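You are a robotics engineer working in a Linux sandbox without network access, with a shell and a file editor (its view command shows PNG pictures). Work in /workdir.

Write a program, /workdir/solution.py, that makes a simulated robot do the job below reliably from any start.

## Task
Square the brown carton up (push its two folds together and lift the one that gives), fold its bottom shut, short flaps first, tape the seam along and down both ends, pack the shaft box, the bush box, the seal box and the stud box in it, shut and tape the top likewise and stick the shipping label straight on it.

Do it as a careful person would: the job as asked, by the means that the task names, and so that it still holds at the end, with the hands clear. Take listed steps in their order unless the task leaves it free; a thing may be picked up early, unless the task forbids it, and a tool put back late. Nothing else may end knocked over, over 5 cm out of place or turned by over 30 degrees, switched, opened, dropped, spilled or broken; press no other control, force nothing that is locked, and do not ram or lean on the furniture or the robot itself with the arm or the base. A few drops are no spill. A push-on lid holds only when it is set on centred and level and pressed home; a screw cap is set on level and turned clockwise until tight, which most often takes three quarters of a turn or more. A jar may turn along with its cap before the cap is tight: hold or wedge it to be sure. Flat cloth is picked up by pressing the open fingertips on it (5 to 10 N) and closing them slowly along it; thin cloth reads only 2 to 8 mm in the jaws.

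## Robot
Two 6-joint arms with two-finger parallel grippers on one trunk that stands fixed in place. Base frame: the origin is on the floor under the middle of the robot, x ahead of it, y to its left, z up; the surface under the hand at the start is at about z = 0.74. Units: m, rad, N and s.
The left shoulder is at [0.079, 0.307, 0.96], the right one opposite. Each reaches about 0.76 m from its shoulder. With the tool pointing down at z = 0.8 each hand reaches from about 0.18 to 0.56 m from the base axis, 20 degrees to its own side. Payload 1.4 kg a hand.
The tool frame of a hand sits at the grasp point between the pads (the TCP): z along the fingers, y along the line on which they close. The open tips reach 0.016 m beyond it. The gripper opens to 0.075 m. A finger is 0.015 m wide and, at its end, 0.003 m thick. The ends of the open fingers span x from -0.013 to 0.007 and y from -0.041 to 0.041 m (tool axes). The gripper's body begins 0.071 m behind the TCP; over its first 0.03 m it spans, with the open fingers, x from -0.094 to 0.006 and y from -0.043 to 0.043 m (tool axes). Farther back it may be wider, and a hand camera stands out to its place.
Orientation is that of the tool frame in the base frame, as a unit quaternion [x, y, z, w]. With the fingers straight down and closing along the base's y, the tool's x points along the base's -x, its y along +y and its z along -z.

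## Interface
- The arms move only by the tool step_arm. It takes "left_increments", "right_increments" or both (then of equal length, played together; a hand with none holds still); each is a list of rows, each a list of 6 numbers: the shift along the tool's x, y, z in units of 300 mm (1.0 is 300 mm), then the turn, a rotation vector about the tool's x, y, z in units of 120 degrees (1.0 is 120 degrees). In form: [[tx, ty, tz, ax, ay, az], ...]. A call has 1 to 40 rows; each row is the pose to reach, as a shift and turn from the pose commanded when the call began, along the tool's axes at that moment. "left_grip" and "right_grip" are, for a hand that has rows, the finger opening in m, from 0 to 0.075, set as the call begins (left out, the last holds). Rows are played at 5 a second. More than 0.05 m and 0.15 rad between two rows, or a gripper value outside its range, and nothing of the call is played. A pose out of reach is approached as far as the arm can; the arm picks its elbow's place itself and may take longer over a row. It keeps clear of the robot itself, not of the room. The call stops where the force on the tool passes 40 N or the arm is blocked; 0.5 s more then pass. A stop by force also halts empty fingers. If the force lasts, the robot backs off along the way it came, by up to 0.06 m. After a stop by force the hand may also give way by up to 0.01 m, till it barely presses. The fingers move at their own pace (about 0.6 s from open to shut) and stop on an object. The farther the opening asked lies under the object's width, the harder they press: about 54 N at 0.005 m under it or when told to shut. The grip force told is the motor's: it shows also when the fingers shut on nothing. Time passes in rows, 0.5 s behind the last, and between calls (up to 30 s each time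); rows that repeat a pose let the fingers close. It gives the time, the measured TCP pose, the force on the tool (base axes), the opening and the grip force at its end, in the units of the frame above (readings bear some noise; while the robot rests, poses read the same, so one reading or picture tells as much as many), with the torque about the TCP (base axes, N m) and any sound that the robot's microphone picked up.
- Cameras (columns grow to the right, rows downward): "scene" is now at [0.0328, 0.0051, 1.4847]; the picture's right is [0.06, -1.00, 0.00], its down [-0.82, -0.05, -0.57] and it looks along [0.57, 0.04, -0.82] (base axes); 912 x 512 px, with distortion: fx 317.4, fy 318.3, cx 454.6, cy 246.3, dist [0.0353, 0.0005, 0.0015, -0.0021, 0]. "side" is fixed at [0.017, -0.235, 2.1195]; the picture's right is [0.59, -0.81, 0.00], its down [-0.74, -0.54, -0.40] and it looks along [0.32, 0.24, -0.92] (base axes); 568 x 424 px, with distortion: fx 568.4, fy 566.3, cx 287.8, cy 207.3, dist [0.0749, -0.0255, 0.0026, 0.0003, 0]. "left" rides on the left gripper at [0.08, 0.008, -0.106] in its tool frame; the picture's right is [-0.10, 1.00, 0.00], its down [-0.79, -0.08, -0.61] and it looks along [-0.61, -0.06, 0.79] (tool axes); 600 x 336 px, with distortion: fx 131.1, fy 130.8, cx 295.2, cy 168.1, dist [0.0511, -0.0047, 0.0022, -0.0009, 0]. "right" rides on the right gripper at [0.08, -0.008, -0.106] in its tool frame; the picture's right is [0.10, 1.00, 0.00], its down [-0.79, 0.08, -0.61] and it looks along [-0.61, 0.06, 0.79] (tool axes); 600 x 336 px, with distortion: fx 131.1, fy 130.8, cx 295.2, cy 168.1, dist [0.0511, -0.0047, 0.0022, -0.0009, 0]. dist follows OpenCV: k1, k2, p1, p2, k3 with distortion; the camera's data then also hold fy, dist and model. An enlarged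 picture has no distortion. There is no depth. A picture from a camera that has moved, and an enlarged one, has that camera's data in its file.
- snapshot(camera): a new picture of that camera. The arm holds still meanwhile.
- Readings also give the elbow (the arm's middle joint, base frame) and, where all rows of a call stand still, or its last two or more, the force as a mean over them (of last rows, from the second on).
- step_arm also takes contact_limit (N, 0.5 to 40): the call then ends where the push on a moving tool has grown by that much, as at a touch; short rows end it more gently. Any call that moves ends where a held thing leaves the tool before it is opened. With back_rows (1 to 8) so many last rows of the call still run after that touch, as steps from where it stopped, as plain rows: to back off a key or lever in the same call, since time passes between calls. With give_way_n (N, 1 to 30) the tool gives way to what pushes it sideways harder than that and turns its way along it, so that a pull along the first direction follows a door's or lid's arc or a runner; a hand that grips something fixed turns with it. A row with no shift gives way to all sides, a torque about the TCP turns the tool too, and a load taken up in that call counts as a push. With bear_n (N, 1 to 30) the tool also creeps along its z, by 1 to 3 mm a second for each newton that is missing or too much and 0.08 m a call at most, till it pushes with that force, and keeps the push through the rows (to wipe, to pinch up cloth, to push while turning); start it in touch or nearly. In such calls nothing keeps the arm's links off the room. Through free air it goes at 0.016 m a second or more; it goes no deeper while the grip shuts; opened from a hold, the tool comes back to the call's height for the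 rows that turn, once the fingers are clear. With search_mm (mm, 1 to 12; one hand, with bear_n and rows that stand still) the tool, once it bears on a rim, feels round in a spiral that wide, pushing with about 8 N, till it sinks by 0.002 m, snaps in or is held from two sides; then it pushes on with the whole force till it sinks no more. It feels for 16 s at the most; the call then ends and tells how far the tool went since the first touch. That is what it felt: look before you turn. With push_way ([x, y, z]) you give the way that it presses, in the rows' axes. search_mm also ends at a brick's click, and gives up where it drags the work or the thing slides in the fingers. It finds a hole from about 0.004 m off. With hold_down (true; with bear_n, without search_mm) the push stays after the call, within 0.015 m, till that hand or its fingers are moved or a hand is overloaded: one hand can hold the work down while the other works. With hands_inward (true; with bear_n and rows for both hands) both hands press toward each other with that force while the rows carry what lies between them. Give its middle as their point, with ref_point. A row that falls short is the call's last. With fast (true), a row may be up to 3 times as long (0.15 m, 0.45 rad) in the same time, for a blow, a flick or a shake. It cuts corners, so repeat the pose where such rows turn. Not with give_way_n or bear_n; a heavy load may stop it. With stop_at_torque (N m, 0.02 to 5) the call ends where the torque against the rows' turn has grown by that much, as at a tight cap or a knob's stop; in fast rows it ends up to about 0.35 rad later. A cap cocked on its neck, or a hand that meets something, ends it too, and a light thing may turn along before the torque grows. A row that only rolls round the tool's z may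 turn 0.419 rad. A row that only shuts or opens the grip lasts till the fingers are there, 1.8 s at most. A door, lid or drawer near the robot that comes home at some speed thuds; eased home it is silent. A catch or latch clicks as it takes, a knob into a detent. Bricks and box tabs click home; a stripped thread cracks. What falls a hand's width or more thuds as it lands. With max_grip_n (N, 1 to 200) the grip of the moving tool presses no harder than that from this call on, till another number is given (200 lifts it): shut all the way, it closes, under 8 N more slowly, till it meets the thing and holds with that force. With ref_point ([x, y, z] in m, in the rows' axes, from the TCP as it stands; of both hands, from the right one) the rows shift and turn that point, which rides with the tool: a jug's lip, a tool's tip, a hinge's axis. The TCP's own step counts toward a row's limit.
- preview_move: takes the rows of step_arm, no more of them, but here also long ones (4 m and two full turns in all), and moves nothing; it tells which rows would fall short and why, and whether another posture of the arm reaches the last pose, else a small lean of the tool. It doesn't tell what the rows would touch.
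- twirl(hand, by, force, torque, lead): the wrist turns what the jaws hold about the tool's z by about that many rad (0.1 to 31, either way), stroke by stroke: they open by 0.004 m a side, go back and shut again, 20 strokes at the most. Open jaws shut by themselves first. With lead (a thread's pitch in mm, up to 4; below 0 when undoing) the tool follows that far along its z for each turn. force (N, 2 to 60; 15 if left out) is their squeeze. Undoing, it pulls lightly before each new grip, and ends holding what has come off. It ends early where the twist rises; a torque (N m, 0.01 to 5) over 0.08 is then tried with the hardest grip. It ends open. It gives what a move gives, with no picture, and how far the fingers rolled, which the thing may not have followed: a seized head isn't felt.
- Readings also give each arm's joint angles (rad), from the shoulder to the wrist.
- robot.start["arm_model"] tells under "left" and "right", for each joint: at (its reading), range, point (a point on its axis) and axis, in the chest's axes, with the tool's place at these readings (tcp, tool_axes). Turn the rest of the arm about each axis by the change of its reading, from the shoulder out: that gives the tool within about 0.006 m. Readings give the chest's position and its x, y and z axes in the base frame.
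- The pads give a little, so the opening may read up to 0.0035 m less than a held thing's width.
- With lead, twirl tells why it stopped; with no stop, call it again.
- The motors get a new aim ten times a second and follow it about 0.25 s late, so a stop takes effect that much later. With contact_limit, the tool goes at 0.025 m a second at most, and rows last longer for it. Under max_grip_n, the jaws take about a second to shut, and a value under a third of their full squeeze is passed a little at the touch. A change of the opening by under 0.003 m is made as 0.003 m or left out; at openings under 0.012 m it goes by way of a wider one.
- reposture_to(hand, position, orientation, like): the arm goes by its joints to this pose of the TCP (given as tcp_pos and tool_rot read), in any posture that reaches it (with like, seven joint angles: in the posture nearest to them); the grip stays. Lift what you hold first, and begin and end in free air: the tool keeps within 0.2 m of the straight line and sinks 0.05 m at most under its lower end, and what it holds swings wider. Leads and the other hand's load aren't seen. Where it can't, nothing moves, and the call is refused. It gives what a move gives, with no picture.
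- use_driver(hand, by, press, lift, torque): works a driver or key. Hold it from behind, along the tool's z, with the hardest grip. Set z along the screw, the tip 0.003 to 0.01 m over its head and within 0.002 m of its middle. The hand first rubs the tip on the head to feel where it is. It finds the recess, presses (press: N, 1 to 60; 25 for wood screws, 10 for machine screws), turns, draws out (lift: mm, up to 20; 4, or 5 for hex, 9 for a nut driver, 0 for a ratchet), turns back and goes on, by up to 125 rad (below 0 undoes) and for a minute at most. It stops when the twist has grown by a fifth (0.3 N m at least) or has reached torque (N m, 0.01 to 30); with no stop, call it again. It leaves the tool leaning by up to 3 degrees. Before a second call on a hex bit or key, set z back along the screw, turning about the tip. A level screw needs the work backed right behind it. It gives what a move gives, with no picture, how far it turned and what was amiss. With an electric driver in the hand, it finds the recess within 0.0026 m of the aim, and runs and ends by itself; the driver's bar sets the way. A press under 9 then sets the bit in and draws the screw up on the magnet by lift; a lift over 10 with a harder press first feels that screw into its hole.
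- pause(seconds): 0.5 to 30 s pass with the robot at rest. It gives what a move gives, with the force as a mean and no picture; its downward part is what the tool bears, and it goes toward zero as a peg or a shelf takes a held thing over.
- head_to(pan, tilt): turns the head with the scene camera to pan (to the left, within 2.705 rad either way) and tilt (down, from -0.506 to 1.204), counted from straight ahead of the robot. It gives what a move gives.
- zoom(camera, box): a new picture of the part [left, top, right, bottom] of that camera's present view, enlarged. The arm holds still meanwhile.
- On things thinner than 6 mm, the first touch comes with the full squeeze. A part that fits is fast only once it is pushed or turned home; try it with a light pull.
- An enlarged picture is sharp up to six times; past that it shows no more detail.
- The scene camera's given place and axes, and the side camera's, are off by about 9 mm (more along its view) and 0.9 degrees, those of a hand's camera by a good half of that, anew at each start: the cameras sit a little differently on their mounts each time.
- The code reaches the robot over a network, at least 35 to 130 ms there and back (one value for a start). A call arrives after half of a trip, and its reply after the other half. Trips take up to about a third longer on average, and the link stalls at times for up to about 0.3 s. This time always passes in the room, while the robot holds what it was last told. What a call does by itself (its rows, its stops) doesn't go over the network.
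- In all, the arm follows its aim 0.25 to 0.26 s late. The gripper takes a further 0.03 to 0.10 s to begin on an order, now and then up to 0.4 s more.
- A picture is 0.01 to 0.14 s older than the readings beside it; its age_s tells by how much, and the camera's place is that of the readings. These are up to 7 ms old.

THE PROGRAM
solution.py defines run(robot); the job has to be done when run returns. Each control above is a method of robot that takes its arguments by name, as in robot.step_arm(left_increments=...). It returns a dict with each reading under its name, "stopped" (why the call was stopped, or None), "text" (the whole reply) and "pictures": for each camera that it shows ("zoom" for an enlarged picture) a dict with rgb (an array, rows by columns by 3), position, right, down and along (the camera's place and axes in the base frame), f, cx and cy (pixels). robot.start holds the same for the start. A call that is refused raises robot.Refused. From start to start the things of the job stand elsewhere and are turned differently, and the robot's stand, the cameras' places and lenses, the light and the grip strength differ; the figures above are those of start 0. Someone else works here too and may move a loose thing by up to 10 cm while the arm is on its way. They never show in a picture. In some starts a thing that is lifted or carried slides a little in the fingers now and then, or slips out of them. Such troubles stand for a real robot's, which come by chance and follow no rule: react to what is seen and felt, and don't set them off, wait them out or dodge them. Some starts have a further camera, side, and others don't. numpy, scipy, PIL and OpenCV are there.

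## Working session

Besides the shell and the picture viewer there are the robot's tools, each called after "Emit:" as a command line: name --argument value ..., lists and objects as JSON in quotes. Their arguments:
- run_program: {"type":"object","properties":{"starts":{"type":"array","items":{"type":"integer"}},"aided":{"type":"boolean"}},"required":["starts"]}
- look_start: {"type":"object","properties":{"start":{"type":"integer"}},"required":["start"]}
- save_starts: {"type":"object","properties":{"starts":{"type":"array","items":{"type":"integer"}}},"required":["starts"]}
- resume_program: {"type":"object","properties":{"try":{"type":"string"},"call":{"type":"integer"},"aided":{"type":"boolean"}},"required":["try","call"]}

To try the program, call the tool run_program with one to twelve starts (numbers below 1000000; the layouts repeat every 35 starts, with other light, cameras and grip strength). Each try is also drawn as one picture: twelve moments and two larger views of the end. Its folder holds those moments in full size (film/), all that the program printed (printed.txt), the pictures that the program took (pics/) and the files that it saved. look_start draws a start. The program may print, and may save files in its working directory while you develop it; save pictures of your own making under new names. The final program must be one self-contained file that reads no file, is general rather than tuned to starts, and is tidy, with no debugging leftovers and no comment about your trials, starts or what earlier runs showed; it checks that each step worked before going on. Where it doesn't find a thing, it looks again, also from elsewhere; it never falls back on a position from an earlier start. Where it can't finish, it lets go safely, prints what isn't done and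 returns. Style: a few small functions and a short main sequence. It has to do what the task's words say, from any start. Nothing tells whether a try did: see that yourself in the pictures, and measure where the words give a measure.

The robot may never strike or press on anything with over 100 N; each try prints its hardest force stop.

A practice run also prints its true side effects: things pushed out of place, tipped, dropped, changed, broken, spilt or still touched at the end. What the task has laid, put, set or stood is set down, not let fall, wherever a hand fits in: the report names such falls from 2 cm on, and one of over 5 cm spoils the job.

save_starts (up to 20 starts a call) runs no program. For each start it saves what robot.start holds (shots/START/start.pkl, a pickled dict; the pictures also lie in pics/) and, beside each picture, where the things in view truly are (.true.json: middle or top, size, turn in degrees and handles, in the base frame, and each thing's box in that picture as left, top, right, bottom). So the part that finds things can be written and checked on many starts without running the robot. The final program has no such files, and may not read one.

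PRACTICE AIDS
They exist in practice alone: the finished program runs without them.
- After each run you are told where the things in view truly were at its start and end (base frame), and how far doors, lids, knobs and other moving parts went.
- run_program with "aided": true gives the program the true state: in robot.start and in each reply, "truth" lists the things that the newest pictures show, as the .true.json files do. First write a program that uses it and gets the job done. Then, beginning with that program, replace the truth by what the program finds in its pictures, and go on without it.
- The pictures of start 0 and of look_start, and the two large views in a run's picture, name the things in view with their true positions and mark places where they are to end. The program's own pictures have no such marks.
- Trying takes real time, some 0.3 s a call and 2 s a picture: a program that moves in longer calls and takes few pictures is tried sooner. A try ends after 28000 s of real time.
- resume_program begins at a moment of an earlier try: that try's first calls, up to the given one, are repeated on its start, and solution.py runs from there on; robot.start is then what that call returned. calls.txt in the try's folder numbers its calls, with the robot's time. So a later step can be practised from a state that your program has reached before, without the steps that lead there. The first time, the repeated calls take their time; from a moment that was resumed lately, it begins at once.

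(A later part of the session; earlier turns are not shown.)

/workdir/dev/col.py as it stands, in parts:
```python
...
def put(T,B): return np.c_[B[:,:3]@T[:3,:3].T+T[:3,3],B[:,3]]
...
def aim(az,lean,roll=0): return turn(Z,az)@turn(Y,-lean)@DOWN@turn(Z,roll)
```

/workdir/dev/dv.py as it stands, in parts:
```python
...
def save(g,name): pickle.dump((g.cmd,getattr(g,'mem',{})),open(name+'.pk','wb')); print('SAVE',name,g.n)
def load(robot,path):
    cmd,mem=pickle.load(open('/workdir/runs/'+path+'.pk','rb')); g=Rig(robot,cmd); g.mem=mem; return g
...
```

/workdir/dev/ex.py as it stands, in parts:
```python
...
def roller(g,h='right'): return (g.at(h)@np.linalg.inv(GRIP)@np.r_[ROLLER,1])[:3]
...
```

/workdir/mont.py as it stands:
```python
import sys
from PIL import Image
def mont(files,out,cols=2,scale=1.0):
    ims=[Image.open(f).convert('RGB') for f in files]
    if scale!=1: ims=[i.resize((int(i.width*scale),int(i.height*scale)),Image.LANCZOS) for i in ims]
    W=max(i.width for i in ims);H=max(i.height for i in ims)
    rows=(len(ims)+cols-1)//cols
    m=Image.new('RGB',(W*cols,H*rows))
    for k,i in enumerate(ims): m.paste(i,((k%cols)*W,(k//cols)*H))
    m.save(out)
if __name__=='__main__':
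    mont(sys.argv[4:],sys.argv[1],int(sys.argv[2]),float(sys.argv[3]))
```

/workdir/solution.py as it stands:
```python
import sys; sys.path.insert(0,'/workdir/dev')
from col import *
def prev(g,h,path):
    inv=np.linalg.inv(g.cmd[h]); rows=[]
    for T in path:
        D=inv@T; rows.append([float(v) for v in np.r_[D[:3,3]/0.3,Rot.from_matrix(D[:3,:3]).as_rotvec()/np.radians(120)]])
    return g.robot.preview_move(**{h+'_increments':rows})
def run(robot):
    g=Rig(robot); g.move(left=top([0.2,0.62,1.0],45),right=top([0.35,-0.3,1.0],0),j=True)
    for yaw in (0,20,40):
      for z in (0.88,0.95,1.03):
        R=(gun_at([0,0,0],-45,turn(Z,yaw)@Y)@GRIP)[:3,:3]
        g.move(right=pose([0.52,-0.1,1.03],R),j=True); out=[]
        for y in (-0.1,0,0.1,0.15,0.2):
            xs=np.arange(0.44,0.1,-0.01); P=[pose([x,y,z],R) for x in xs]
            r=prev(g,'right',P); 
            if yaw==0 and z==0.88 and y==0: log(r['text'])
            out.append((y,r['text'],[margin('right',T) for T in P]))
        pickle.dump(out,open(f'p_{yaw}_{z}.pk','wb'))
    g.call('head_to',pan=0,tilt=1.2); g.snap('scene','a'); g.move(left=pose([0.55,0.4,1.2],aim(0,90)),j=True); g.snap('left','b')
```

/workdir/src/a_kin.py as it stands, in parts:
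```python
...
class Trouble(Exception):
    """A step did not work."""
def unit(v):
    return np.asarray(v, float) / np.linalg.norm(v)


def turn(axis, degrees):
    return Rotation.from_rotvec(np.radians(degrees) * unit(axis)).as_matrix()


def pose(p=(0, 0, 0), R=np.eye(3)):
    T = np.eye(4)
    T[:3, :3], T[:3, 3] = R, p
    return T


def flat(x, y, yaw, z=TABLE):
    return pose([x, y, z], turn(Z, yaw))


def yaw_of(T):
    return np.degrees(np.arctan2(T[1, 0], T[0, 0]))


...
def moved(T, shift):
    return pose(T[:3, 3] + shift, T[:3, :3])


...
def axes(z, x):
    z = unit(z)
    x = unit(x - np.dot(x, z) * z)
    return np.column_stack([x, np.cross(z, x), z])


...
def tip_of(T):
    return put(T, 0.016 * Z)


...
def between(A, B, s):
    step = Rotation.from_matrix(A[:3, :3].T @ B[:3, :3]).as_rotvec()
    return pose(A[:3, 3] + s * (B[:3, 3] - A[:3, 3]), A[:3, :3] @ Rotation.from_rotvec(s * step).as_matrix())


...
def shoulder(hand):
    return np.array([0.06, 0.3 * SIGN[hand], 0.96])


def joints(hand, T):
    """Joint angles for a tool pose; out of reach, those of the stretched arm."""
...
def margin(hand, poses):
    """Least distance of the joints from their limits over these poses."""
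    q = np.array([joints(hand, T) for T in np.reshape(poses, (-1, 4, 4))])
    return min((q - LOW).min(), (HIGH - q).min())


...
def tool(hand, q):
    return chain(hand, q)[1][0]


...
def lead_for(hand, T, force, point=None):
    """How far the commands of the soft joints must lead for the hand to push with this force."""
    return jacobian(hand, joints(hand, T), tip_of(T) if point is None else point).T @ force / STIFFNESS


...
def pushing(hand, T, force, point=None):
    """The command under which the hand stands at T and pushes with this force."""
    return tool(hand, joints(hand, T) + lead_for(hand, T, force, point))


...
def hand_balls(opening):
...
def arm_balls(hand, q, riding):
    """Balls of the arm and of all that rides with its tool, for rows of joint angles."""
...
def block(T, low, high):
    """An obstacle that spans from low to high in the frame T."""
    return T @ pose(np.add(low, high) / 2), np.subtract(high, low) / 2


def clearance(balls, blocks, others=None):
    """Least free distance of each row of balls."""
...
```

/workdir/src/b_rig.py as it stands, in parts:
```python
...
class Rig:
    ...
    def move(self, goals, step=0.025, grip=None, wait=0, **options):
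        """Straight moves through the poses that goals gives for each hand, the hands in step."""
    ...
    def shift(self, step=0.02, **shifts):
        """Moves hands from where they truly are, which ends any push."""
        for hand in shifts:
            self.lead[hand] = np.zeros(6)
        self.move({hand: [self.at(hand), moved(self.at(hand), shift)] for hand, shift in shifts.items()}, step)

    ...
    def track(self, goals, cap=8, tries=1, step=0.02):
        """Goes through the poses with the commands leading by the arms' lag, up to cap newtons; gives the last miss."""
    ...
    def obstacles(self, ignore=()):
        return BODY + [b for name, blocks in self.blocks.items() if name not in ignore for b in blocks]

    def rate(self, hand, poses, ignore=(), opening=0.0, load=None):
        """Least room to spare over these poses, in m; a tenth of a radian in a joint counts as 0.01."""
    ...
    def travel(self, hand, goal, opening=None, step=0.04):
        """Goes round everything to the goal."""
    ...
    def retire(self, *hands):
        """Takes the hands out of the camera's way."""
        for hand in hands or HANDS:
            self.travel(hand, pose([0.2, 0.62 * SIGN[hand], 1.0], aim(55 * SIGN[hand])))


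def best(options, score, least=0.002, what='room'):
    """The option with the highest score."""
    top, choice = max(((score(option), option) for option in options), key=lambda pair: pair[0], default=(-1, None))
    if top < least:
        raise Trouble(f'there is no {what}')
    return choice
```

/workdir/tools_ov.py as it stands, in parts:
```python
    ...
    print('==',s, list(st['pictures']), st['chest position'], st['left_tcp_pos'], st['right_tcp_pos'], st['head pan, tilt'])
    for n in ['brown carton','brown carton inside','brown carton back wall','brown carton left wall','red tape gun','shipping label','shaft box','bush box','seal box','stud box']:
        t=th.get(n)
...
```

```bash
cd /workdir; cat > src/c_things.py <<'E'


# ---------------------------------------------------------------- the things

# The carton's frame lies on the table under the middle of its walls, x across it and y along its seam.
LENGTH, WIDTH, DEPTH, FLAP = 0.122, 0.087, 0.0505, 0.086   # half sizes of the walls, and a flap's length
CREASE = {'bottom': FLAP + 2 * DEPTH, 'top': 2 * DEPTH + 0.002}   # height of the long creases with that end up
BOXES = {'shaft box': (0.096, 0.052, 0.05), 'bush box': (0.072, 0.046, 0.034),
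         'seal box': (0.056, 0.05, 0.026), 'stud box': (0.084, 0.032, 0.028)}
SHAPES = {name: [([-a / 2, -b / 2, 0], [a / 2, b / 2, c])] for name, (a, b, c) in BOXES.items()}
SHAPES.update({
    'gun': [([-0.154, -0.03, 0.01], [-0.02, -0.004, 0.048]), ([-0.02, -0.05, 0], [0.096, 0.063, 0.058]),
            ([0.09, -0.064, 0], [0.154, -0.015, 0.058])],
    'feeder': [([-0.085, -0.062, 0], [0.062, 0.062, 0.077])],
    'flat': [([-0.137, -0.292, 0], [0.137, 0.122, 0.014])],
    'lying': [([-0.137, -0.125, 0], [0.137, 0.125, 0.178])]})
for end, height in CREASE.items():
    walls = ([-0.09, -0.125, 0], [0.09, 0.125, height + 0.003])
    SHAPES[end + ' shut'] = [walls]
    SHAPES[end + ' ajar'] = [(walls[0], [0.09, 0.125, height + 0.06])]
    SHAPES[end + ' open'] = [([-0.09, -0.125, 0], [0.09, 0.125, height + FLAP])]

# The gun's frame lies under its middle as it rests on its side, x from the handle toward the roller.
ROLLER, HANDLE = np.array([0.141, -0.05, 0.029]), np.array([-0.05, -0.0168, 0.025])
GUN_BALLS = np.vstack([rod([-0.14, -0.0168, 0.029], [-0.03, -0.0168, 0.029], 0.018, 6),
                       rod([0.141, -0.05, 0.013], [0.141, -0.05, 0.045], 0.0125, 3),
                       rod([0.08, -0.03, 0.013], [0.125, -0.04, 0.013], 0.012, 3)]
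                      + [rod([0.04 + 0.033 * np.cos(a), 0.0075 + 0.033 * np.sin(a), 0.024],
                             [0.04 + 0.033 * np.cos(a), 0.0075 + 0.033 * np.sin(a), 0.035], 0.024, 2)
                         for a in np.arange(8) * np.pi / 4])


def balls_of(name, T=np.eye(4)):
    """Balls that fill the gun or a box, whose frame is T."""
    if name == 'gun':
        balls = GUN_BALLS
    else:
        a, b, c = BOXES[name]
        balls = np.vstack([rod([0.012 - a / 2, y, z], [a / 2 - 0.012, y, z], 0.013, 4)
                           for y in (0.012 - b / 2, b / 2 - 0.012) for z in (0.013, c - 0.012)])
    return np.c_[put(T, balls[:, :3]), balls[:, 3]]


def note(rig, name, T, shape=None):
    """Keeps where a thing is, for the arms to go round it."""
    rig.places[name] = T
    rig.blocks[name] = [block(T, *corners) for corners in SHAPES[shape or name]]
    return T
E
cat > src/e_job.py <<'E'


# ---------------------------------------------------------------- picking and placing

def pick(rig, hand, name, grasp, width, force):
    """Takes a thing by this grasp (a pose in its frame) and lifts it a little; False if the jaws missed it."""
    T = rig.places[name] @ grasp
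    rig.travel(hand, moved(T, 0.075 * Z), min(0.075, width + 0.03))
    rig.track({hand: [moved(T, 0.045 * Z), T]}, cap=3)
    rig.grip(hand, 0, force)
    rig.shift(**{hand: 0.035 * Z})
    if abs(rig.opening(hand) - width) > 0.007:
        rig.move({hand: T})
        rig.grip(hand, 0.075)
        rig.shift(**{hand: 0.08 * Z})
        return False
    rig.load[hand] = balls_of(name, np.linalg.inv(grasp))
    del rig.blocks[name]
    return True


def release(rig, hand, name, place, spread=0.03):
    rig.grip(hand, min(0.075, rig.opening(hand) + spread))
    rig.load[hand] = np.zeros((0, 4))
    note(rig, name, place)


def set_down(rig, hand, name, grasp, place):
    T = place @ grasp
    rig.travel(hand, moved(T, 0.04 * Z), step=0.03)
    rig.track({hand: moved(T, 0.015 * Z)}, tries=2)
    rig.move({hand: [moved(rig.told[hand], -0.015 * Z), moved(T, -0.002 * Z)]}, 0.008)
    release(rig, hand, name, place)
    rig.shift(**{hand: 0.075 * Z})


def on_table(rig, points):
    """How far the outermost of these points lies inside the table's edges."""
    return -clearance(np.c_[points[:, :2], np.full((len(points), 2), [-1, 0])][:, None], [rig.table]).max()


def spots(xs, ys, yaws, z=TABLE):
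    return [flat(x, y, yaw, z) for x in xs for y in ys for yaw in yaws]


def drag(rig, start, goal, height, reach):
    """Slides the carton with a fingertip of each hand pressed on its top; reach gives their places along it."""
    path = [between(start, goal, s) for s in np.linspace(0, 1, 9)]
    touches = {}
    for hand, along in zip(HANDS, reach):
        options = [[tip(put(T, [0, along, height]), aim(azimuth, lean)) for T in path]
                   for azimuth in (0, -30 * SIGN[hand], -60 * SIGN[hand]) for lean in (10, 25, 40)]
        touches[hand] = best(options, lambda poses: min(0.025, rig.rate(hand, [moved(T, 0.03 * Z) for T in poses[::4]])))
    for hand, poses in touches.items():
        rig.travel(hand, moved(poses[0], 0.04 * Z), 0)
    rig.track({hand: moved(poses[0], 0.012 * Z) for hand, poses in touches.items()}, cap=3)
    rig.move({hand: poses[0] for hand, poses in touches.items()}, 0.01)
    way = {hand: unit(tip_of(poses[-1]) - tip_of(poses[0]) + 1e-6 * Z) for hand, poses in touches.items()}
    rig.move({hand: [pushing(hand, poses[0], -4 * Z)] + [pushing(hand, T, 2 * way[hand] - 4 * Z) for T in poses]
              for hand, poses in touches.items()}, 0.01)
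    rig.shift(left=0.05 * Z, right=0.05 * Z)


# ---------------------------------------------------------------- the gun

TAPING_GRASP = pose(HANDLE, aim(180))


def plain_grasp(lean):
    return pose(HANDLE, aim(0, lean))


def gun_room(rig, place, grasps):
    """Room to spare for the gun at this place, and for the hand at these grasps."""
    balls = balls_of('gun', moved(place, 0.012 * Z))
    room = clearance(balls[None], rig.obstacles(('gun', 'table')))[0]
    return min(room, on_table(rig, balls[6:]), *(rig.rate('right', moved(place @ G, 0.01 * Z), ('gun',), 0.05) for G in grasps))


def take_gun(rig, grasp):
    for _ in range(3):
        find_gun(rig)
        if pick(rig, 'right', 'gun', grasp, 0.022, 200):
            return
        rig.retire('right')
    raise Trouble('the tape gun could not be taken')


def turning_place(rig, height, lean):
    """Where on the carton the gun can lie so that the hand can take it either way round."""
    C = rig.places['carton']
    places = [pose(put(C, [x, y, height]), turn(Z, yaw)) @ pose([-0.03, 0, 0])
              for x in (-0.03, 0) for y in np.arange(-0.21 if height < 0.05 else -0.06, 0.04, 0.03) for yaw in range(-100, -20, 10)]
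    return best(places, lambda T: min(rig.rate('right', moved(T @ G, 0.02 * Z), ('gun', 'carton'), 0.05) for G in (plain_grasp(lean), TAPING_GRASP)))


def park_gun(rig):
    """Lays the gun, held for taping, as far to the right as there is room."""
    places = spots(np.arange(0.25, 0.6, 0.03), np.arange(-0.63, -0.1, 0.03), range(75, 300, 15))
    places = sorted((T for T in places if margin('right', T @ TAPING_GRASP) > 0.12), key=lambda T: balls_of('gun', T)[:, 1].max())
    place = next((T for T in places if gun_room(rig, T, [TAPING_GRASP]) > 0.012), None)
    if place is None:
        raise Trouble('there is no room for the tape gun')
    set_down(rig, 'right', 'gun', TAPING_GRASP, place)


def home_lean(rig):
    return best((0, 15, 30), lambda lean: min(0.015, rig.rate('right', rig.places['gun home'] @ plain_grasp(lean), ('gun', 'table'))))


def ready_gun(rig):
    """Turns the gun round, since the wrist can tape with it only when it holds it back to front."""
    lean = home_lean(rig)
    place = turning_place(rig, 0.012, lean)
    take_gun(rig, plain_grasp(lean))
    set_down(rig, 'right', 'gun', plain_grasp(lean), place)
    take_gun(rig, TAPING_GRASP)
    park_gun(rig)


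def return_gun(rig):
    lean = home_lean(rig)
    set_down(rig, 'right', 'gun', TAPING_GRASP, turning_place(rig, CREASE['top'] + 0.003, lean))
    take_gun(rig, plain_grasp(lean))
    set_down(rig, 'right', 'gun', plain_grasp(lean), rig.places['gun home'])


# ---------------------------------------------------------------- squaring and turning

def at_fold(C, hand, point, lean=45):
    return C @ tip(point, turn(X, -lean * SIGN[hand]) @ aim(0))


def fold_at(angle):
    """The right fold of the carton as it is opened."""
    return np.array([0, -0.12, 0.004]) + 0.168 * turn(X, -angle) @ -Y


def clamp(C, hand, centre, pitch, out=0.0):
    """Fingertips against an end wall."""
    R = turn(Y, pitch) @ axes(turn(X, -78 * SIGN[hand]) @ -Z, Z)
    return C @ tip(centre + (0.12 + out) * SIGN[hand] * Y - 0.005 * R[:, 0], R)


def quarter_turn(start, goal, tilts, bottom, grip, pitch):
    """Frames, grip points and hand pitches that turn the carton from one tilt to the next (0 is bottom up)."""
    def height(tilt):
        up = np.cos(np.radians(tilt))
        return max(-up * bottom, up * (DEPTH + FLAP)) + 0.089 * abs(np.sin(np.radians(tilt)))

    shares = np.r_[0, np.linspace(0, 1, 10), 1]
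    lifts = np.r_[0, np.full(10, 0.02), 0]
    turned = shares * (tilts[1] - tilts[0])
    return [(between(start, goal, s), (height(tilts[0] + a) + lift) * Z + turn(Y, a) @ grip, pitch + a)
            for s, a, lift in zip(shares, turned, lifts)]


TURNS = {1: ((-90, 0), DEPTH + FLAP, np.array([0, 0, 0.02]), 0.06),
         2: ((0, -90), DEPTH + 0.004, np.array([0.02, 0, 0]), 0.06),
         3: ((-90, -180), DEPTH + 0.004, np.array([0.008, 0, 0.01]), 0.045)}


def rate_turn(rig, stages, opening, ignore=()):
    return min(rig.rate(hand, [clamp(C, hand, p, pitch, out) for C, p, pitch in stages for out in (0, 0.025)],
                        ('carton',) + ignore, opening) for hand in HANDS)


def turn_plan(rig, number, start, goal, ignore=()):
    tilts, bottom, grip, opening = TURNS[number]
    plans = [quarter_turn(start, goal, tilts, bottom, grip, pitch + 90 * (number > 1)) for pitch in (-80, -70, -60)]
    return max(((rate_turn(rig, plan[:1] + plan[4:9:2] + plan[-1:], opening, ignore), plan) for plan in plans), key=lambda pair: pair[0])


def stations():
    """Places where the carton faces the robot, so that both hands reach it alike."""
    return [flat(x, y, np.degrees(np.arctan2(y, x - 0.06)) + skew)
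            for x in (0.42, 0.45, 0.48, 0.51) for y in np.arange(0, 0.25, 0.04) for skew in (-5, 0, 5)]


def outline(C, low, high):
    return put(C, [[x, y, 0] for x in (low[0], high[0]) for y in (low[1], high[1])])


def rate_station(rig, C):
    boxes = tuple(BOXES)
    room = clearance(np.c_[outline(C, [-0.137, -0.125], [0.137, 0.125]) + 0.03 * Z, np.zeros(4)][None], rig.obstacles(boxes + ('carton', 'table')))[0]
    flaps = min(rig.rate(hand, [short_flap(C, end, hand, a) for end in CREASE for a in (0, 155)], boxes + ('carton',)) for hand in HANDS)
    return min(room, flaps, on_table(rig, outline(C, [-0.07, -0.125], [0.09, 0.125])) - 0.025, *(turn_plan(rig, n, C, C, boxes)[0] for n in (1, 3)))


def rate_squaring(rig, C, station):
    boxes = tuple(BOXES)
    poses = {'left': [at_fold(C, 'left', [0, 0.14, 0.02]), at_fold(C, 'left', [0, 0.12, 0.03], 62)],
             'right': [at_fold(C, 'right', p) for p in ([0, -0.31, 0.02], fold_at(90), fold_at(135))]}
    rim = np.vstack([rod([x, -0.29, 0.02], [x, 0.12, 0.02], 0, 9) for x in (-0.137, 0, 0.137)])
    room = clearance(np.c_[put(C, rim[:, :3]), rim[:, 3]][None], rig.obstacles(boxes + ('carton', 'table')))[0]
    spare = min(room, on_table(rig, outline(C, [-0.05, -0.29], [0.05, 0.14])) - 0.01,
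                *(rig.rate(hand, poses[hand], boxes + ('carton', 'table')) for hand in HANDS))
    return spare if spare < 0 else min(spare, turn_plan(rig, 1, C, station, boxes)[0])


def choose_places(rig):
    """Where the carton is squared, and where it is turned and packed."""
    station = best(stations(), lambda C: min(rate_station(rig, C), 0.015) + 0.01 * (0.3 - C[1, 3]), 0)
    now = rig.places['carton']
    options = spots(np.arange(0.38, 0.52, 0.03), np.arange(0.04, 0.3, 0.03), range(-5, 30, 8))
    rig.places['station'] = station
    rig.places['squaring'] = best(options, lambda C: min(rate_squaring(rig, C, station), 0.015) + 0.01 * (0.3 - gap(C, now)[0]), 0)


def square_up(rig):
    """Pushes the folds together, lifts the right one and bends the carton past square so that it stays."""
    for height in (0.002, 0.005, 0.0, 0.008, 0.003):
        C = find_carton(rig, 'flat')
        left, right = np.array([0, 0.121, 0]), np.array([0, -0.291, height])
        ends = {'left': left, 'right': right}

        def poses(out, up=0.0):
            return {hand: at_fold(C, hand, p + out * SIGN[hand] * Y + up * Z) for hand, p in ends.items()}

        def squeeze(point, force, lean=45):
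            way = C[:3, :3] @ unit(left - point) * force
            return {'left': pushing('left', at_fold(C, 'left', left, lean), -way - 2 * Z),
                    'right': pushing('right', at_fold(C, 'right', point), way + (point[2] > 0.009) * Z)}

        def span():
            return np.linalg.norm(tip_of(rig.at('left')) - tip_of(rig.at('right')))

        for hand, T in poses(0.018, 0.04).items():
            rig.travel(hand, T, 0)
        rig.move(poses(0.018), 0.01)
        rig.move(poses(0), 0.005)
        for lift in (0, 0.01, 0.025):
            rig.move(squeeze(right + lift * Z, 23), 0.01, wait=2)
            log('squeeze', lift, round(span(), 4))
        if find_shear(rig, C) > 6:
            break
        rig.move(poses(0), 0.01)
        rig.move({hand: [poses(0.015)[hand], poses(0.015, 0.04)[hand]] for hand in HANDS}, 0.01)
    else:
        raise Trouble('the carton would not open')
    for angle, force in ((16, 18), (24, 13), (34, 10), (45, 8), (60, 7), (75, 6), (90, 6), (105, 6), (120, 6), (133, 6)):
        rig.move(squeeze(fold_at(angle), force, np.interp(angle, [75, 105], [45, 62])), 0.008)
        log('open', angle, round(span() - np.linalg.norm(left - fold_at(angle)), 4), find_shear(rig, C))
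    rig.call('pause', seconds=30)
    rig.move({'right': [at_fold(C, 'right', fold_at(a)) for a in (120, 105, 90)] + [at_fold(C, 'right', fold_at(90) + [0, -0.04, 0.03])],
              'left': [at_fold(C, 'left', left + [0, out, 0.002], 62) for out in (0, 0, 0.005, 0.03)]}, 0.01)
    rig.shift(left=C[:3, :3] @ [0, 0.03, 0.06])
    if abs(find_shear(rig, C) - 90) > 15:
        raise Trouble('the carton is not square')


def turn_over(rig, number, before, after):
    """Turns the carton by a quarter between both hands and sets it down at the station."""
    plan = turn_plan(rig, number, find_carton(rig, before), rig.places['station'])[1]

    def poses(stages, out=0.0, force=0.0):
        return {hand: [pushing(hand, clamp(C, hand, p, pitch, out), -force * SIGN[hand] * C[:3, 1]) for C, p, pitch in stages] for hand in HANDS}

    for hand, (T,) in poses(plan[:1], 0.03).items():
        rig.travel(hand, T, TURNS[number][3])
    rig.move(poses(plan[:1]), 0.012)
    rig.move(poses(plan[:1] + plan, force=6), 0.01)
    rig.move(poses(plan[-1:], 0.003), 0.006)
    rig.move(poses(plan[-1:], 0.04))
    note(rig, 'carton', rig.places['station'], after)


# ---------------------------------------------------------------- the flaps

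def short_flap(C, end, hand, angle, out=0.0):
    """A fingertip on the outside of the short flap on this hand's side."""
    side = SIGN[hand]
    point = [0, side * (LENGTH + out), CREASE[end] - 0.0035] + 0.066 * turn(X, side * angle) @ Z
    return C @ tip(point, aim(-90 * side, np.interp(angle, [70, 130], [45, 15])))


def far_flap(C, end, angle, out=0.0):
    """The left jaws round the left end of the far long flap."""
    along = turn(Y, -angle) @ Z
    return C @ pose([WIDTH, 0.113 + out, CREASE[end]] + 0.06 * along, axes(-Y - 0.325 * along, along))


def near_flap(C, end, angle, out=0.003):
    """The right fingertip on the outside of the near long flap."""
    point = [-WIDTH, 0, CREASE[end]] + turn(Y, angle) @ [-out, 0, 0.072]
    return C @ tip(point, aim(30, np.interp(angle, [0, 90], [75, 45])))


def fold_short_flaps(rig, end):
    """Bends both flaps far in and holds them, since card springs back; over the boxes the left one is held level."""
    C = find_carton(rig, end + ' open')
    deepest = {'left': 155 if end == 'bottom' else 97, 'right': 155}
    for hand in HANDS:
        rig.travel(hand, short_flap(C, end, hand, 0, 0.04), 0)
    rig.move({hand: [short_flap(C, end, hand, min(a, deepest[hand])) for a in range(0, 156, 5)] for hand in HANDS}, 0.02)
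    rig.call('pause', seconds=30)
    for hand in HANDS[::-1]:
        if hand == 'left' and end == 'top':
            trap_short_flaps(rig, C)
        rig.move({hand: [short_flap(C, end, hand, a) for a in np.linspace(deepest[hand], 45, 8)] + [short_flap(C, end, hand, 30, 0.07)]})


def trap_short_flaps(rig, C):
    rig.travel('right', near_flap(C, 'top', 0, 0.035))
    rig.track({'right': [near_flap(C, 'top', a) for a in range(0, 61, 10)]}, cap=6)
    rig.move({'right': [near_flap(C, 'top', 40), near_flap(C, 'top', 20, 0.05)]})


def fold_long_flaps(rig, end):
    """Takes the carton by its far flap to where it is taped, and bends both long flaps down."""
    C = find_carton(rig, end + ' open')
    goal = taping_place(rig, end)
    rig.retire('right')
    rig.travel('left', far_flap(C, end, 0, 0.06), 0.075)
    rig.track({'left': [far_flap(C, end, 0, 0.03), far_flap(C, end, 0)]}, cap=3)
    rig.grip('left', 0)
    rig.track({'left': [far_flap(between(C, goal, s), end, 0) for s in np.linspace(0, 1, 6)]}, cap=5, step=0.012)
    C = find_carton(rig, end + ' open')
    rig.travel('right', near_flap(C, end, 0, 0.035), 0)
    angles = (0, 5, 10, 20, 30, 45, 60, 70, 80, 88)
    rig.track({'left': [far_flap(C, end, a) for a in angles], 'right': [near_flap(C, end, a) for a in angles]}, cap=12, tries=2)
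    rig.call('pause', seconds=30)
    rig.move({'left': [far_flap(C, end, a) for a in (75, 62, 50)], 'right': [near_flap(C, end, a) for a in (75, 62, 50)]}, 0.02)
    rig.grip('left', 0.04)
    rig.move({'left': far_flap(C, end, 50, 0.07), 'right': near_flap(C, end, 40, 0.05)})
    note(rig, 'carton', C, end + ' ajar')


# ---------------------------------------------------------------- taping

def gun_on(C, end, along, up, tilt):
    """The right hand's pose with the roller's middle at this place on the seam's plane."""
    R = turn(X, tilt) @ np.column_stack([-Z, -Y, -X])
    return C @ pose([0, along, CREASE[end] + 0.0035 + up] - R @ ROLLER, R) @ TAPING_GRASP


def press_on(C, end, across, along, azimuth, lean, up=0.0):
    return C @ tip([across, along, CREASE[end] + 0.0035 + up], aim(azimuth, lean))


STROKE = ((-0.17, -0.06, -3), (-0.135, 0.012, -3), (0, 0.012, -25), (0.12, 0.012, -48), (0.137, -0.065, -48), (0.15, -0.06, -22))


def side_hold(rig, C, end):
    """How the left hand best holds the carton while the gun goes down its left end, and the room it has then."""
    gun = np.vstack([hand_balls(0.022), balls_of('gun', np.linalg.inv(TAPING_GRASP))])
    right = arm_balls('right', np.array([joints('right', gun_on(C, end, *at)) for at in STROKE[2:]]), gun).reshape(-1, 4)
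    holds = [(0.066, along, azimuth - yaw_of(C), lean) for along in (0.04, 0.08) for azimuth in (-100, -85, -70) for lean in (55, 70)]
    holds = [hold for hold in holds if margin('left', press_on(C, end, *hold)) > 0.1]
    rooms = [clearance(arm_balls('left', joints('left', press_on(C, end, *hold)), hand_balls(0.03)), [], right)[0] for hold in holds]
    return max(zip(rooms, holds), default=(-1, None))


def taping_place(rig, end):
    def score(C):
        ignore = ('carton', 'table') + tuple(BOXES)
        rim = np.c_[outline(C, [-0.09, -0.125], [0.09, 0.125]) + 0.03 * Z, np.zeros(4)]
        spare = min(0.025, on_table(rig, rim) - 0.01, clearance(rim[None], rig.obstacles(ignore))[0] - 0.01,
                    rig.rate('right', [gun_on(C, end, *at) for at in STROKE], ignore, 0.022, balls_of('gun', np.linalg.inv(TAPING_GRASP))),
                    rig.rate('left', [far_flap(C, end, a) for a in (0, 88)], ignore),
                    rig.rate('right', [near_flap(C, end, 0, 0.035), near_flap(C, end, 88)], ignore))
        return spare if spare < 0 else min(spare, side_hold(rig, C, end)[0] - 0.01) + 0.002 * (1 - gap(C, rig.places['station'])[1])

    return best(spots(np.arange(0.42, 0.55, 0.03), np.arange(-0.03, 0.16, 0.03), range(45, 76, 10)), score, 0)


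def hold_down(rig, C, end, hold, opening, heights):
    rig.travel('left', press_on(C, end, *hold, heights[0]), opening)
    rig.track({'left': [press_on(C, end, *hold, up) for up in heights[1:]]}, cap=8)
    rig.move({'left': pushing('left', press_on(C, end, *hold), -14 * Z)}, 0.01)


def roll(rig, C, end, path, push):
    """Runs the roller through the path's places (along, up, tilt), pushing along and up with these forces."""
    rows = []
    for at in path:
        T = moved(gun_on(C, end, *at), -rig.roller_error)
        gun = T @ np.linalg.inv(TAPING_GRASP)
        lead = lead_for('right', T, C[:3, :3] @ np.r_[0, push], put(gun, ROLLER)) + lead_for('right', T, 4.5 * Z, put(gun, [0.03, 0, 0.029]))
        rows.append(tool('right', joints('right', T) + lead))
    rig.move({'right': rows}, 0.008)
    log('roll', path[-1], push, roller_report(rig, C, end), rig.heard[-12:])


def tape(rig, end):
    """Lays one strip up the right end, along the seam and down the left end, and cuts it."""
    take_gun(rig, TAPING_GRASP)
    C = find_carton(rig, end + ' ajar')
    hold_down(rig, C, end, (0, 0.07, -90, 65), 0.055, (0.085, 0.05, 0.035, 0.02, 0.01, 0))
    C = find_carton(rig, end + ' shut')
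    rig.travel('right', gun_on(C, end, -0.175, -0.06, -3), step=0.03)
    rig.roller_error, rig.heard = np.zeros(3), ''
    roll(rig, C, end, [(-0.17, -0.06, -3)], (0, 0))
    rig.roller_error = find_roller(rig) - put(gun_on(C, end, -0.17, -0.06, -3) @ np.linalg.inv(TAPING_GRASP), ROLLER)
    roll(rig, C, end, [(-0.16, -0.06, -3), (-0.137, -0.06, -3)], (0, 0))
    roll(rig, C, end, [(-0.137, -0.06, -3)], (6, 0))
    roll(rig, C, end, [(-0.137, -0.003, -3)], (6, 0))
    roll(rig, C, end, [(-0.133, 0.009, -3)], (4, -4))
    roll(rig, C, end, [(-0.122, 0.0125, -5), (-0.02, 0.0125, -15)], (0, -7))
    rig.shift(left=0.05 * Z)
    hold_down(rig, C, end, side_hold(rig, C, end)[1], 0.03, (0.04, 0.01))
    roll(rig, C, end, [(0.06, 0.0125, -40), (0.122, 0.0125, -48)], (0, -7))
    roll(rig, C, end, [(0.133, 0.009, -48)], (-4, -4))
    roll(rig, C, end, [(0.137, -0.003, -48)], (-6, 0))
    roll(rig, C, end, [(0.137, -0.06, -48)], (-6, 0))
    roll(rig, C, end, [(0.137, -0.06, -20)], (-5, 0))
    roll(rig, C, end, [(0.165, -0.055, -25), (0.17, 0.04, -35)], (0, 0))
    rig.shift(left=0.05 * Z)
    rig.retire('left')


def upend(rig):
    """Brings the carton, taped at the bottom, back to the station and stands it upright."""
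    park_gun(rig)
    for _ in range(3):
        C, goal = find_carton(rig, 'bottom shut'), rig.places['station']
        if turn_plan(rig, 2, C, goal)[0] > 0.004:
            break
        drag(rig, C, goal, CREASE['bottom'] + 0.003, (0.08, -0.08))
    turn_over(rig, 2, 'bottom shut', 'lying')
    turn_over(rig, 3, 'lying', 'top open')


# ---------------------------------------------------------------- the boxes

def box_grasp(name, azimuth, lean, along=0.0):
    return pose([along, 0, max(0.021, BOXES[name][2] - 0.016)], aim(azimuth, lean))


def busy_zones(rig):
    """Where the carton and the hands will need the table."""
    S, A = rig.places['squaring'], rig.places['station']
    path = [block(between(rig.places['carton'], S, s), [-0.145, -0.3, 0], [0.145, 0.13, 0.2]) for s in (0, 0.5, 1)]
    return path + [block(S, [-0.05, 0, 0], [0.11, 0.25, 0.2]), block(A, [-0.17, -0.3, 0], [0.17, 0.16, 0.2]),
                   block(A, [-0.1, 0, 0], [0.1, 0.26, 0.2]), block(pose([0.48, 0.05, TABLE]), [-0.17, -0.25, 0], [0.17, 0.2, 0.2])]


def box_room(rig, name, place, grasp, zones):
    balls = balls_of(name, moved(place, 0.005 * Z))
    return min(clearance(balls[None], zones)[0], on_table(rig, balls) - 0.02,
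               clearance(balls[None], rig.obstacles((name, 'table', 'carton')))[0] - 0.022,
               rig.rate('left', moved(place @ grasp, 0.01 * Z), (name,), 0.075))


def pull_nearer(rig, name):
    """Slides a box that is out of the jaws' reach toward the arm with the fingertips on its top."""
    B = rig.places[name]
    away = unit((B[:3, 3] - shoulder('left')) * [1, 1, 0])
    top = put(B, BOXES[name][2] * Z) + 0.008 * away
    azimuth = np.degrees(np.arctan2(away[1], away[0]))
    T = best([tip(top, aim(azimuth, lean)) for lean in range(20, 71, 5)], lambda T: min(0.012, rig.rate('left', moved(T, 0.02 * Z), (name,))), 0)
    others = rig.obstacles((name, 'table', 'carton'))
    ways = [distance * turn(Z, a) @ -away for distance in (0.12, 0.08, 0.05) for a in (0, -25, 25, -50, 50)]
    way = best(ways, lambda way: min(0.008, *(clearance(balls_of(name, moved(B, s * way))[None], others)[0] for s in (0.3, 0.6, 1))), -0.01)
    rig.travel('left', moved(T, 0.03 * Z), 0.025)
    rig.track({'left': moved(T, 0.012 * Z)}, cap=3, tries=2)
    rig.move({'left': [T, pushing('left', T, -4 * Z), pushing('left', moved(T, way), 3 * unit(way) - 4 * Z)]}, 0.008)
    rig.shift(left=0.05 * Z)


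def usable_grasps(rig, name, leans, along=0.0):
    """Those of the grasps with these leans that the arm can make at the box, the best first."""
    grasps = [pose(R=turn(Z, flip)) @ box_grasp(name, 0, lean, along) for lean in leans for flip in (0, 180)]
    rated = [(rig.rate('left', [moved(rig.places[name] @ G, up * Z) for up in (0.005, 0.07)], (name,), min(0.075, BOXES[name][1] + 0.03)), G) for G in grasps]
    return [G for spare, G in sorted(rated, key=lambda pair: -min(pair[0], 0.008)) if spare > 0.002]


def shift_box(rig, name, zones):
    """Takes a box to the nearest free place outside the zones, lying so that it can be packed from there."""
    for grasp in usable_grasps(rig, name, (0, 15, -15, 30, 45)):
        B = rig.places[name]
        flip = pose(R=turn(Z, 180 * (grasp[0, 0] > 0)))
        places = sorted(spots(np.arange(0.2, 0.56, 0.025), np.arange(0.3, 0.78, 0.025), (0, -30, 30, -60, -90)), key=lambda T: gap(T, B)[0])
        for place in places:
            if (box_room(rig, name, place @ flip, grasp, zones) > 0.004
                    and margin('left', moved(place @ box_grasp(name, 0, *PACKING[name][2:]), 0.06 * Z)) > 0.08):
                if pick(rig, 'left', name, grasp, BOXES[name][1], 15):
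                    set_down(rig, 'left', name, grasp, place @ flip)
                return
    pull_nearer(rig, name)


def clear_table(rig):
    """Moves the boxes out of the way and slides the flat carton to where it can be squared."""
    choose_places(rig)
    zones = busy_zones(rig)
    for _ in range(12):
        in_the_way = [name for name in BOXES if clearance(balls_of(name, find_box(rig, name))[None], zones)[0] < -0.005]
        if not in_the_way:
            break
        shift_box(rig, min(in_the_way, key=lambda name: (not usable_grasps(rig, name, (0, 15, -15, 30, 45)), rig.places[name][0, 3])), zones)
    else:
        raise Trouble('the boxes could not be moved out of the way')
    for _ in range(4):
        C = find_carton(rig, 'flat')
        if rate_squaring(rig, C, rig.places['station']) > 0.004 and gap(C, rig.places['squaring'])[0] < 0.025:
            return
        drag(rig, C, rig.places['squaring'], 0.01, (0.04, -0.2))
    raise Trouble('the flat carton could not be slid into place')


# For each box: its place across and along the carton, the hand's lean and where along the box it grips.
PACKING = {'shaft box': (0.036, 0.066, -26, 0.012), 'bush box': (-0.036, 0.078, -32, 0.012),
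           'seal box': (0.036, -0.022, 14, 0.004), 'stud box': (-0.036, -0.012, 12, 0.008)}


def pack(rig, name):
    across, along, lean, offset = PACKING[name]
    for _ in range(6):
        find_box(rig, name)
        grasps = usable_grasps(rig, name, (lean,), offset)
        if not grasps:
            shift_box(rig, name, [block(rig.places['carton'], [-0.14, -0.3, 0], [0.14, 0.2, 0.2])])
        elif pick(rig, 'left', name, grasps[0], BOXES[name][1], 15):
            break
    else:
        raise Trouble(f'the {name} could not be taken')
    C = find_carton(rig, 'top open')

    def inside(x, y, z):
        return C @ flat(x, y, -90, z) @ box_grasp(name, 0, lean, offset)

    rig.travel('left', inside(0, along - 0.015, 0.205), step=0.03)
    rig.track({'left': [inside(0, along - 0.015, 0.2), inside(0, along - 0.015, 0.075), inside(across, along - 0.012, 0.07),
                        inside(across, along - 0.012, 0.02), inside(across, along, 0.016)]}, cap=6)
    rig.move({'left': inside(across, along, 0.004)}, 0.006)
    release(rig, 'left', name, C @ flat(across, along, -90, 0.007), 0.012)
    rig.move({'left': [inside(across, along - 0.005, 0.07), inside(0, along - 0.015, 0.08), inside(0, along - 0.015, 0.21)]})


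STEPS = (
    ('looking over the table', survey),
    ('readying the tape gun', ready_gun),
    ('clearing the table', clear_table),
    ('squaring the carton', square_up),
    ('turning it bottom up', lambda rig: turn_over(rig, 1, 'lying', 'bottom open')),
    ('folding the short bottom flaps', lambda rig: fold_short_flaps(rig, 'bottom')),
    ('folding the long bottom flaps', lambda rig: fold_long_flaps(rig, 'bottom')),
    ('taping the bottom', lambda rig: tape(rig, 'bottom')),
    ('turning it upright', upend),
    *((f'packing the {name}', lambda rig, name=name: pack(rig, name)) for name in BOXES),
    ('folding the short top flaps', lambda rig: fold_short_flaps(rig, 'top')),
    ('folding the long top flaps', lambda rig: fold_long_flaps(rig, 'top')),
    ('taping the top', lambda rig: tape(rig, 'top')),
    ('putting the tape gun back', return_gun),
)
E
cat > dev/aid.py <<'E'


# ---- aided perception
def truth(rig, snap=True):
    if snap: rig.call('snapshot', camera='scene')
    t = {x['name'].replace('brown carton ', ''): x for x in rig.now.get('truth', [])}
    rig.__dict__.setdefault('seen', {}).update(t)
    return t
def true_tube(t):
    est = []
    for k in ('left wall', 'right wall', 'back wall'):
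        if k not in t: continue
        x = t[k]; c = np.array(x['centre']); a = unit(x['axis']); d = c - x['pivot']; d = unit(d - (d @ a) * a)
        if k == 'back wall': s = 180 - x['now']; l = d; w = turn(a, s - 180) @ l; c = c - 0.087 * w
        else: s = x['now']; w = d if k == 'right wall' else -d; l = turn(a, 180 - s) @ w; c = c + 0.122 * l * (1 if k == 'right wall' else -1)
        est.append(np.r_[c, a, l, w, s])
    if not est: return None
    e = np.mean(est, 0); return dict(c=e[:3], a=unit(e[3:6]), l=unit(e[6:9]), w=unit(e[9:12]), s=e[12])
def need(rig, test):
    for n in range(2):
        t = truth(rig)
        if test(t): return t
        rig.retire()
    raise Trouble('not seen')
def true_pose(x): return flat(*x['centre'][:2], x['yaw'], x['foot_top_z'][0])
def survey(rig):
    rig.blocks['table'] = [block(pose(), [0.15, -1, 0.6], [1.2, 1, 0.82])]
    rig.retire(); rig.call('head_to', pan=0, tilt=1.0); t = truth(rig)
    for k in ('spares carton leaflet', 'label feeder', 'shipping label'): log(t.get(k))
    lf = t['spares carton leaflet']; edge = lf['centre'][0] - 0.58
    gy = t['red tape gun']['centre'][1]
    rig.table = block(pose(), [edge, -0.6, -2], [edge + 0.7, 0.6, 0])
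    rig.blocks['table'] = [block(pose(), [edge, -1, 0.6], [1.2, 1, TABLE])]
    rig.blocks['leaflet'] = [block(pose(lf['centre'], turn(Y, 22)), [-0.005, -0.22, -0.15], [0.1, 0.22, 0.15])]
    lb = t['shipping label']; F = flat(*lb['centre'][:2], lb['yaw'] + 90) @ pose([0.026, 0, 0]); note(rig, 'feeder', F)
    rig.places['gun home'] = find_gun(rig); find_carton(rig, 'flat')
    for name in BOXES: find_box(rig, name)
def find_gun(rig):
    t = truth(rig)
    return note(rig, 'gun', true_pose(t['red tape gun'])) if 'red tape gun' in t else rig.places['gun']
def find_box(rig, name):
    t = truth(rig)
    if name in t: log(name, t[name]['centre'], t[name]['yaw'], t[name]['tilt'])
    return note(rig, name, true_pose(t[name])) if name in t else rig.places[name]
def flaps(t): return ' '.join(f"{''.join(w[0] for w in k.split())}={x['now']:.0f}" for k, x in sorted(t.items()) if 'now' in x and abs(x['now']) > 2)
def find_carton(rig, shape):
    t = need(rig, true_tube); f = true_tube(t); yaw = np.degrees(np.arctan2(-f['l'][0], f['l'][1]))
    C = flat(*f['c'][:2], yaw)
    if shape == 'flat': C = C @ pose([0, 0.087, 0])
    log('carton', shape, C[:2, 3], round(f['c'][2], 3), round(yaw, 1), flaps(t))
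    return note(rig, 'carton', C, shape)
def find_shear(rig, C):
    f = true_tube(truth(rig)); return f['s'] if f else -1
def true_gun(rig):
    x = truth(rig).get('red tape gun')
    if not x: return None
    G = rig.at('right') @ np.linalg.inv(TAPING_GRASP); c = put(G, [0, 0, 0.029]); h = put(G, [-0.0935, -0.0168, 0.029])
    R = Rotation.align_vectors([np.subtract(x['handles'][0], x['centre']), G[:3, 2]], [h - c, G[:3, 2]], weights=[100, 0.001])[0].as_matrix()
    return np.array(x['centre']) + R @ (put(G, ROLLER) - c), put(G, ROLLER)
def find_roller(rig): return true_gun(rig)[0]
def roller_report(rig, C, end):
    g = true_gun(rig); t = truth(rig, False); f = true_tube(t)
    if g is None: return ''
    return (f"true {(put(np.linalg.inv(C), g[0]) - (CREASE[end] + 0.0035) * Z) * 1000} read {(put(np.linalg.inv(C), g[1]) - (CREASE[end] + 0.0035) * Z) * 1000}".replace('  ', ' '),
            (put(np.linalg.inv(C), f['c'])[:2] * 1000).round() if f else '')
E
cat > dev/debug.py <<'E'


# ---- development only
import pickle, time, traceback
from PIL import Image
np.set_printoptions(precision=3, suppress=True, linewidth=200)
def log(*a): print(*a, file=open('o.txt', 'a'))
def shot(rig, name, camera='scene'):
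    Image.fromarray(rig.call('snapshot', camera=camera)['pictures'][camera]['rgb']).save(name + '.png')
_call = Rig.call
def call(self, name, **k):
    self.n = getattr(self, 'n', 0) + 1; r = _call(self, name, **k)
    short = [v for a, v in r.items() if 'out of reach' in a]
    if r.get('stopped') or short: log('  STOP', self.n, str(r['stopped'])[:100], [x[:100] for x in short])
    return r
Rig.call = call
def run(robot):
    rig = Rig(robot); states = {}
    if FROM:
        states = {k: v for k, v in pickle.load(open(f'/workdir/runs/{FROM}/steps.pk', 'rb')).items() if k <= FIRST}
        state = pickle.loads(states[FIRST]); state['now'].update(rig.now); rig.__dict__.update(state)
    def keep(i):
        states[i] = pickle.dumps({**{k: v for k, v in rig.__dict__.items() if k != 'robot'}, 'now': {k: v for k, v in rig.now.items() if k not in ('pictures', 'text')}})
        pickle.dump(states, open('steps.pk', 'wb'))
    for i, (name, step) in list(enumerate(STEPS))[FIRST:LAST + 1]:
        keep(i); log(f'== {i} {name}: call {getattr(rig, "n", 0)} t {rig.now["time"]:.0f} cpu {time.process_time():.0f}')
        try: step(rig)
        except Exception:
            log(traceback.format_exc()[-900:]); shot(rig, 'fail'); return
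        shot(rig, f's{i:02d}')
    keep(LAST + 1); log(f'== {LAST + 1} end: call {rig.n}')
    if 'extra' in globals(): extra(rig)
E
cat > build.py <<'E'
"""build.py final | [aid] [RUN FIRST] [to LAST] [+file]"""
import sys, glob, pickle, re
a = sys.argv[1:]
parts = sorted(glob.glob('/workdir/src/*.py'))
text = lambda fs: ''.join(open(f).read() for f in fs)
if a == ['final']:
    s = re.sub(r'^ *log\(.*\n', '', text(parts), flags=re.M)
else:
    extra = [x[1:] for x in a if x[0] == '+']; a = [x for x in a if x[0] != '+']
    aid = 'aid' in a; a = [x for x in a if x != 'aid']; last = 99
    if 'to' in a: last = int(a[a.index('to') + 1]); a = a[:a.index('to')]
    run = glob.glob(f'/workdir/runs/{int(a[0]):03d}_*')[0].split('/')[-1] if a else None; first = int(a[1]) if a else 0
    k = next(i for i, f in enumerate(parts) if 'e_job' in f)
    s = text(parts[:k] + ['/workdir/dev/aid.py'] * aid + parts[k:] + ['/workdir/dev/debug.py'] + extra) + f'FROM, FIRST, LAST = {run!r}, {first}, min({last}, len(STEPS) - 1)\n'
    if run: print(run, 'call', pickle.loads(pickle.load(open(f'/workdir/runs/{run}/steps.pk', 'rb'))[first])['n'])
open('/workdir/solution.py', 'w').write(s); compile(s, 'solution.py', 'exec')
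E
python3 build.py aid to 5
```

```text
(no output)
```

Emit:
run_program --starts '[25]' --aided true

```text
start 25: the program ran to its end; ended at 8 s after 5 calls; force stops 0; side effects: none; picture: runs/062_start25/film.png
truly, at the start (base frame, m): brown carton middle [0.394, 0.114, 0.742], turned -89.0 degrees; shaft box middle [0.53, 0.38, 0.765], turned 103.0 degrees; brown carton inside top [0.35, 0.113, 0.828], turned -89.0 degrees; bush box middle [0.416, 0.335, 0.757], turned 81.0 degrees; seal box middle [0.228, 0.384, 0.753], turned -143.0 degrees; stud box middle [0.368, 0.455, 0.754], turned -50.0 degrees; shipping label middle [0.344, -0.486, 0.815], turned -102.0 degrees; brown carton back bottom flap middle [0.304, -0.058, 0.752], turned to 0.0 degrees (shut 90.0, open 0.0); brown carton back wall middle [0.398, -0.056, 0.752], turned to 178.0 degrees (shut 90.0, open 0.0); brown carton front bottom flap middle [0.3, 0.112, 0.742], turned to 0.0 degrees (shut 90.0, open 0.0); brown carton left bottom flap middle [0.303, 0.147, 0.749], turned to 0.0 degrees (shut 90.0, open 0.0); brown carton back top flap middle [0.492, -0.054, 0.752], turned to 0.0 degrees (shut 90.0, open 0.0); brown carton left wall middle [0.393, 0.149, 0.749], turned to 2.0 degrees (shut 90.0, open 0.0); brown carton front top flap middle [0.488, 0.116, 0.742], turned to 0.0 degrees (shut 90.0, open 0.0); red tape gun middle [0.444, -0.251, 0.769], turned 19.0 degrees; brown carton left top flap middle [0.483, 0.151, 0.749], turned to 0.0 degrees (shut 90.0, open 0.0)
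truly, at the end (base frame, m): brown carton middle [0.394, 0.114, 0.742], turned -89.0 degrees; shaft box middle [0.53, 0.38, 0.765], turned 103.0 degrees; brown carton inside top [0.35, 0.113, 0.828], turned -89.0 degrees; bush box middle [0.416, 0.335, 0.757], turned 81.0 degrees; seal box middle [0.228, 0.384, 0.753], turned -143.0 degrees; stud box middle [0.368, 0.455, 0.754], turned -50.0 degrees; shipping label middle [0.344, -0.486, 0.815], turned -102.0 degrees; label feeder middle [0.369, -0.491, 0.777], turned -102.0 degrees
truly, parts that move: brown carton back bottom flap turns from 90 (shut) to 0 (open) degrees: 0 at the start, 0 to 0 on the way, 0 at the end; brown carton back wall turns from 90 (shut) to 0 (open) degrees: 178 at the start, 178 to 178 on the way, 178 at the end; brown carton front bottom flap turns from 90 (shut) to 0 (open) degrees: 0 at the start, 0 to 0 on the way, 0 at the end; brown carton left bottom flap turns from 90 (shut) to 0 (open) degrees: 0 at the start, 0 to 0 on the way, 0 at the end; brown carton back top flap turns from 90 (shut) to 0 (open) degrees: 0 at the start, 0 to 0 on the way, 0 at the end; brown carton left wall turns from 90 (shut) to 0 (open) degrees: 2 at the start, 2 to 2 on the way, 2 at the end; brown carton front top flap turns from 90 (shut) to 0 (open) degrees: 0 at the start, 0 to 0 on the way, 0 at the end; brown carton left top flap turns from 90 (shut) to 0 (open) degrees: 0 at the start, 0 to 0 on the way, 0 at the end
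```

```bash
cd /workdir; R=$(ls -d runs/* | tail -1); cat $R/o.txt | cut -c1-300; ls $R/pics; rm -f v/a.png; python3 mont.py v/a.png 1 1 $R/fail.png
```

```text
== 0 looking over the table: call 0 t 0 cpu 1
None
{'name': 'label feeder', 'centre': [0.369, -0.491, 0.777], 'size': [0.12, 0.118, 0.075], 'yaw': -102.0, 'tilt': 0, 'foot_top_z': [0.74, 0.815]}
{'name': 'shipping label', 'centre': [0.344, -0.486, 0.815], 'size': [0.076, 0.114, 0.0], 'yaw': -102.0, 'tilt': 0, 'foot_top_z': [0.814, 0.816]}
Traceback (most recent call last):
  File "solution.py", line 1066, in run
    try: step(rig)
         ~~~~^^^^^
  File "solution.py", line 457, in survey
    lf = t['spares carton leaflet']; edge = lf['centre'][0] - 0.58
         ~^^^^^^^^^^^^^^^^^^^^^^^^^
KeyError: 'spares carton leaflet'

000_left.json
000_left.png
000_right.json
000_right.png
000_scene.json
000_scene.png
000_side.json
000_side.png
005_scene.json
005_scene.png
006_scene.json
006_scene.png
```

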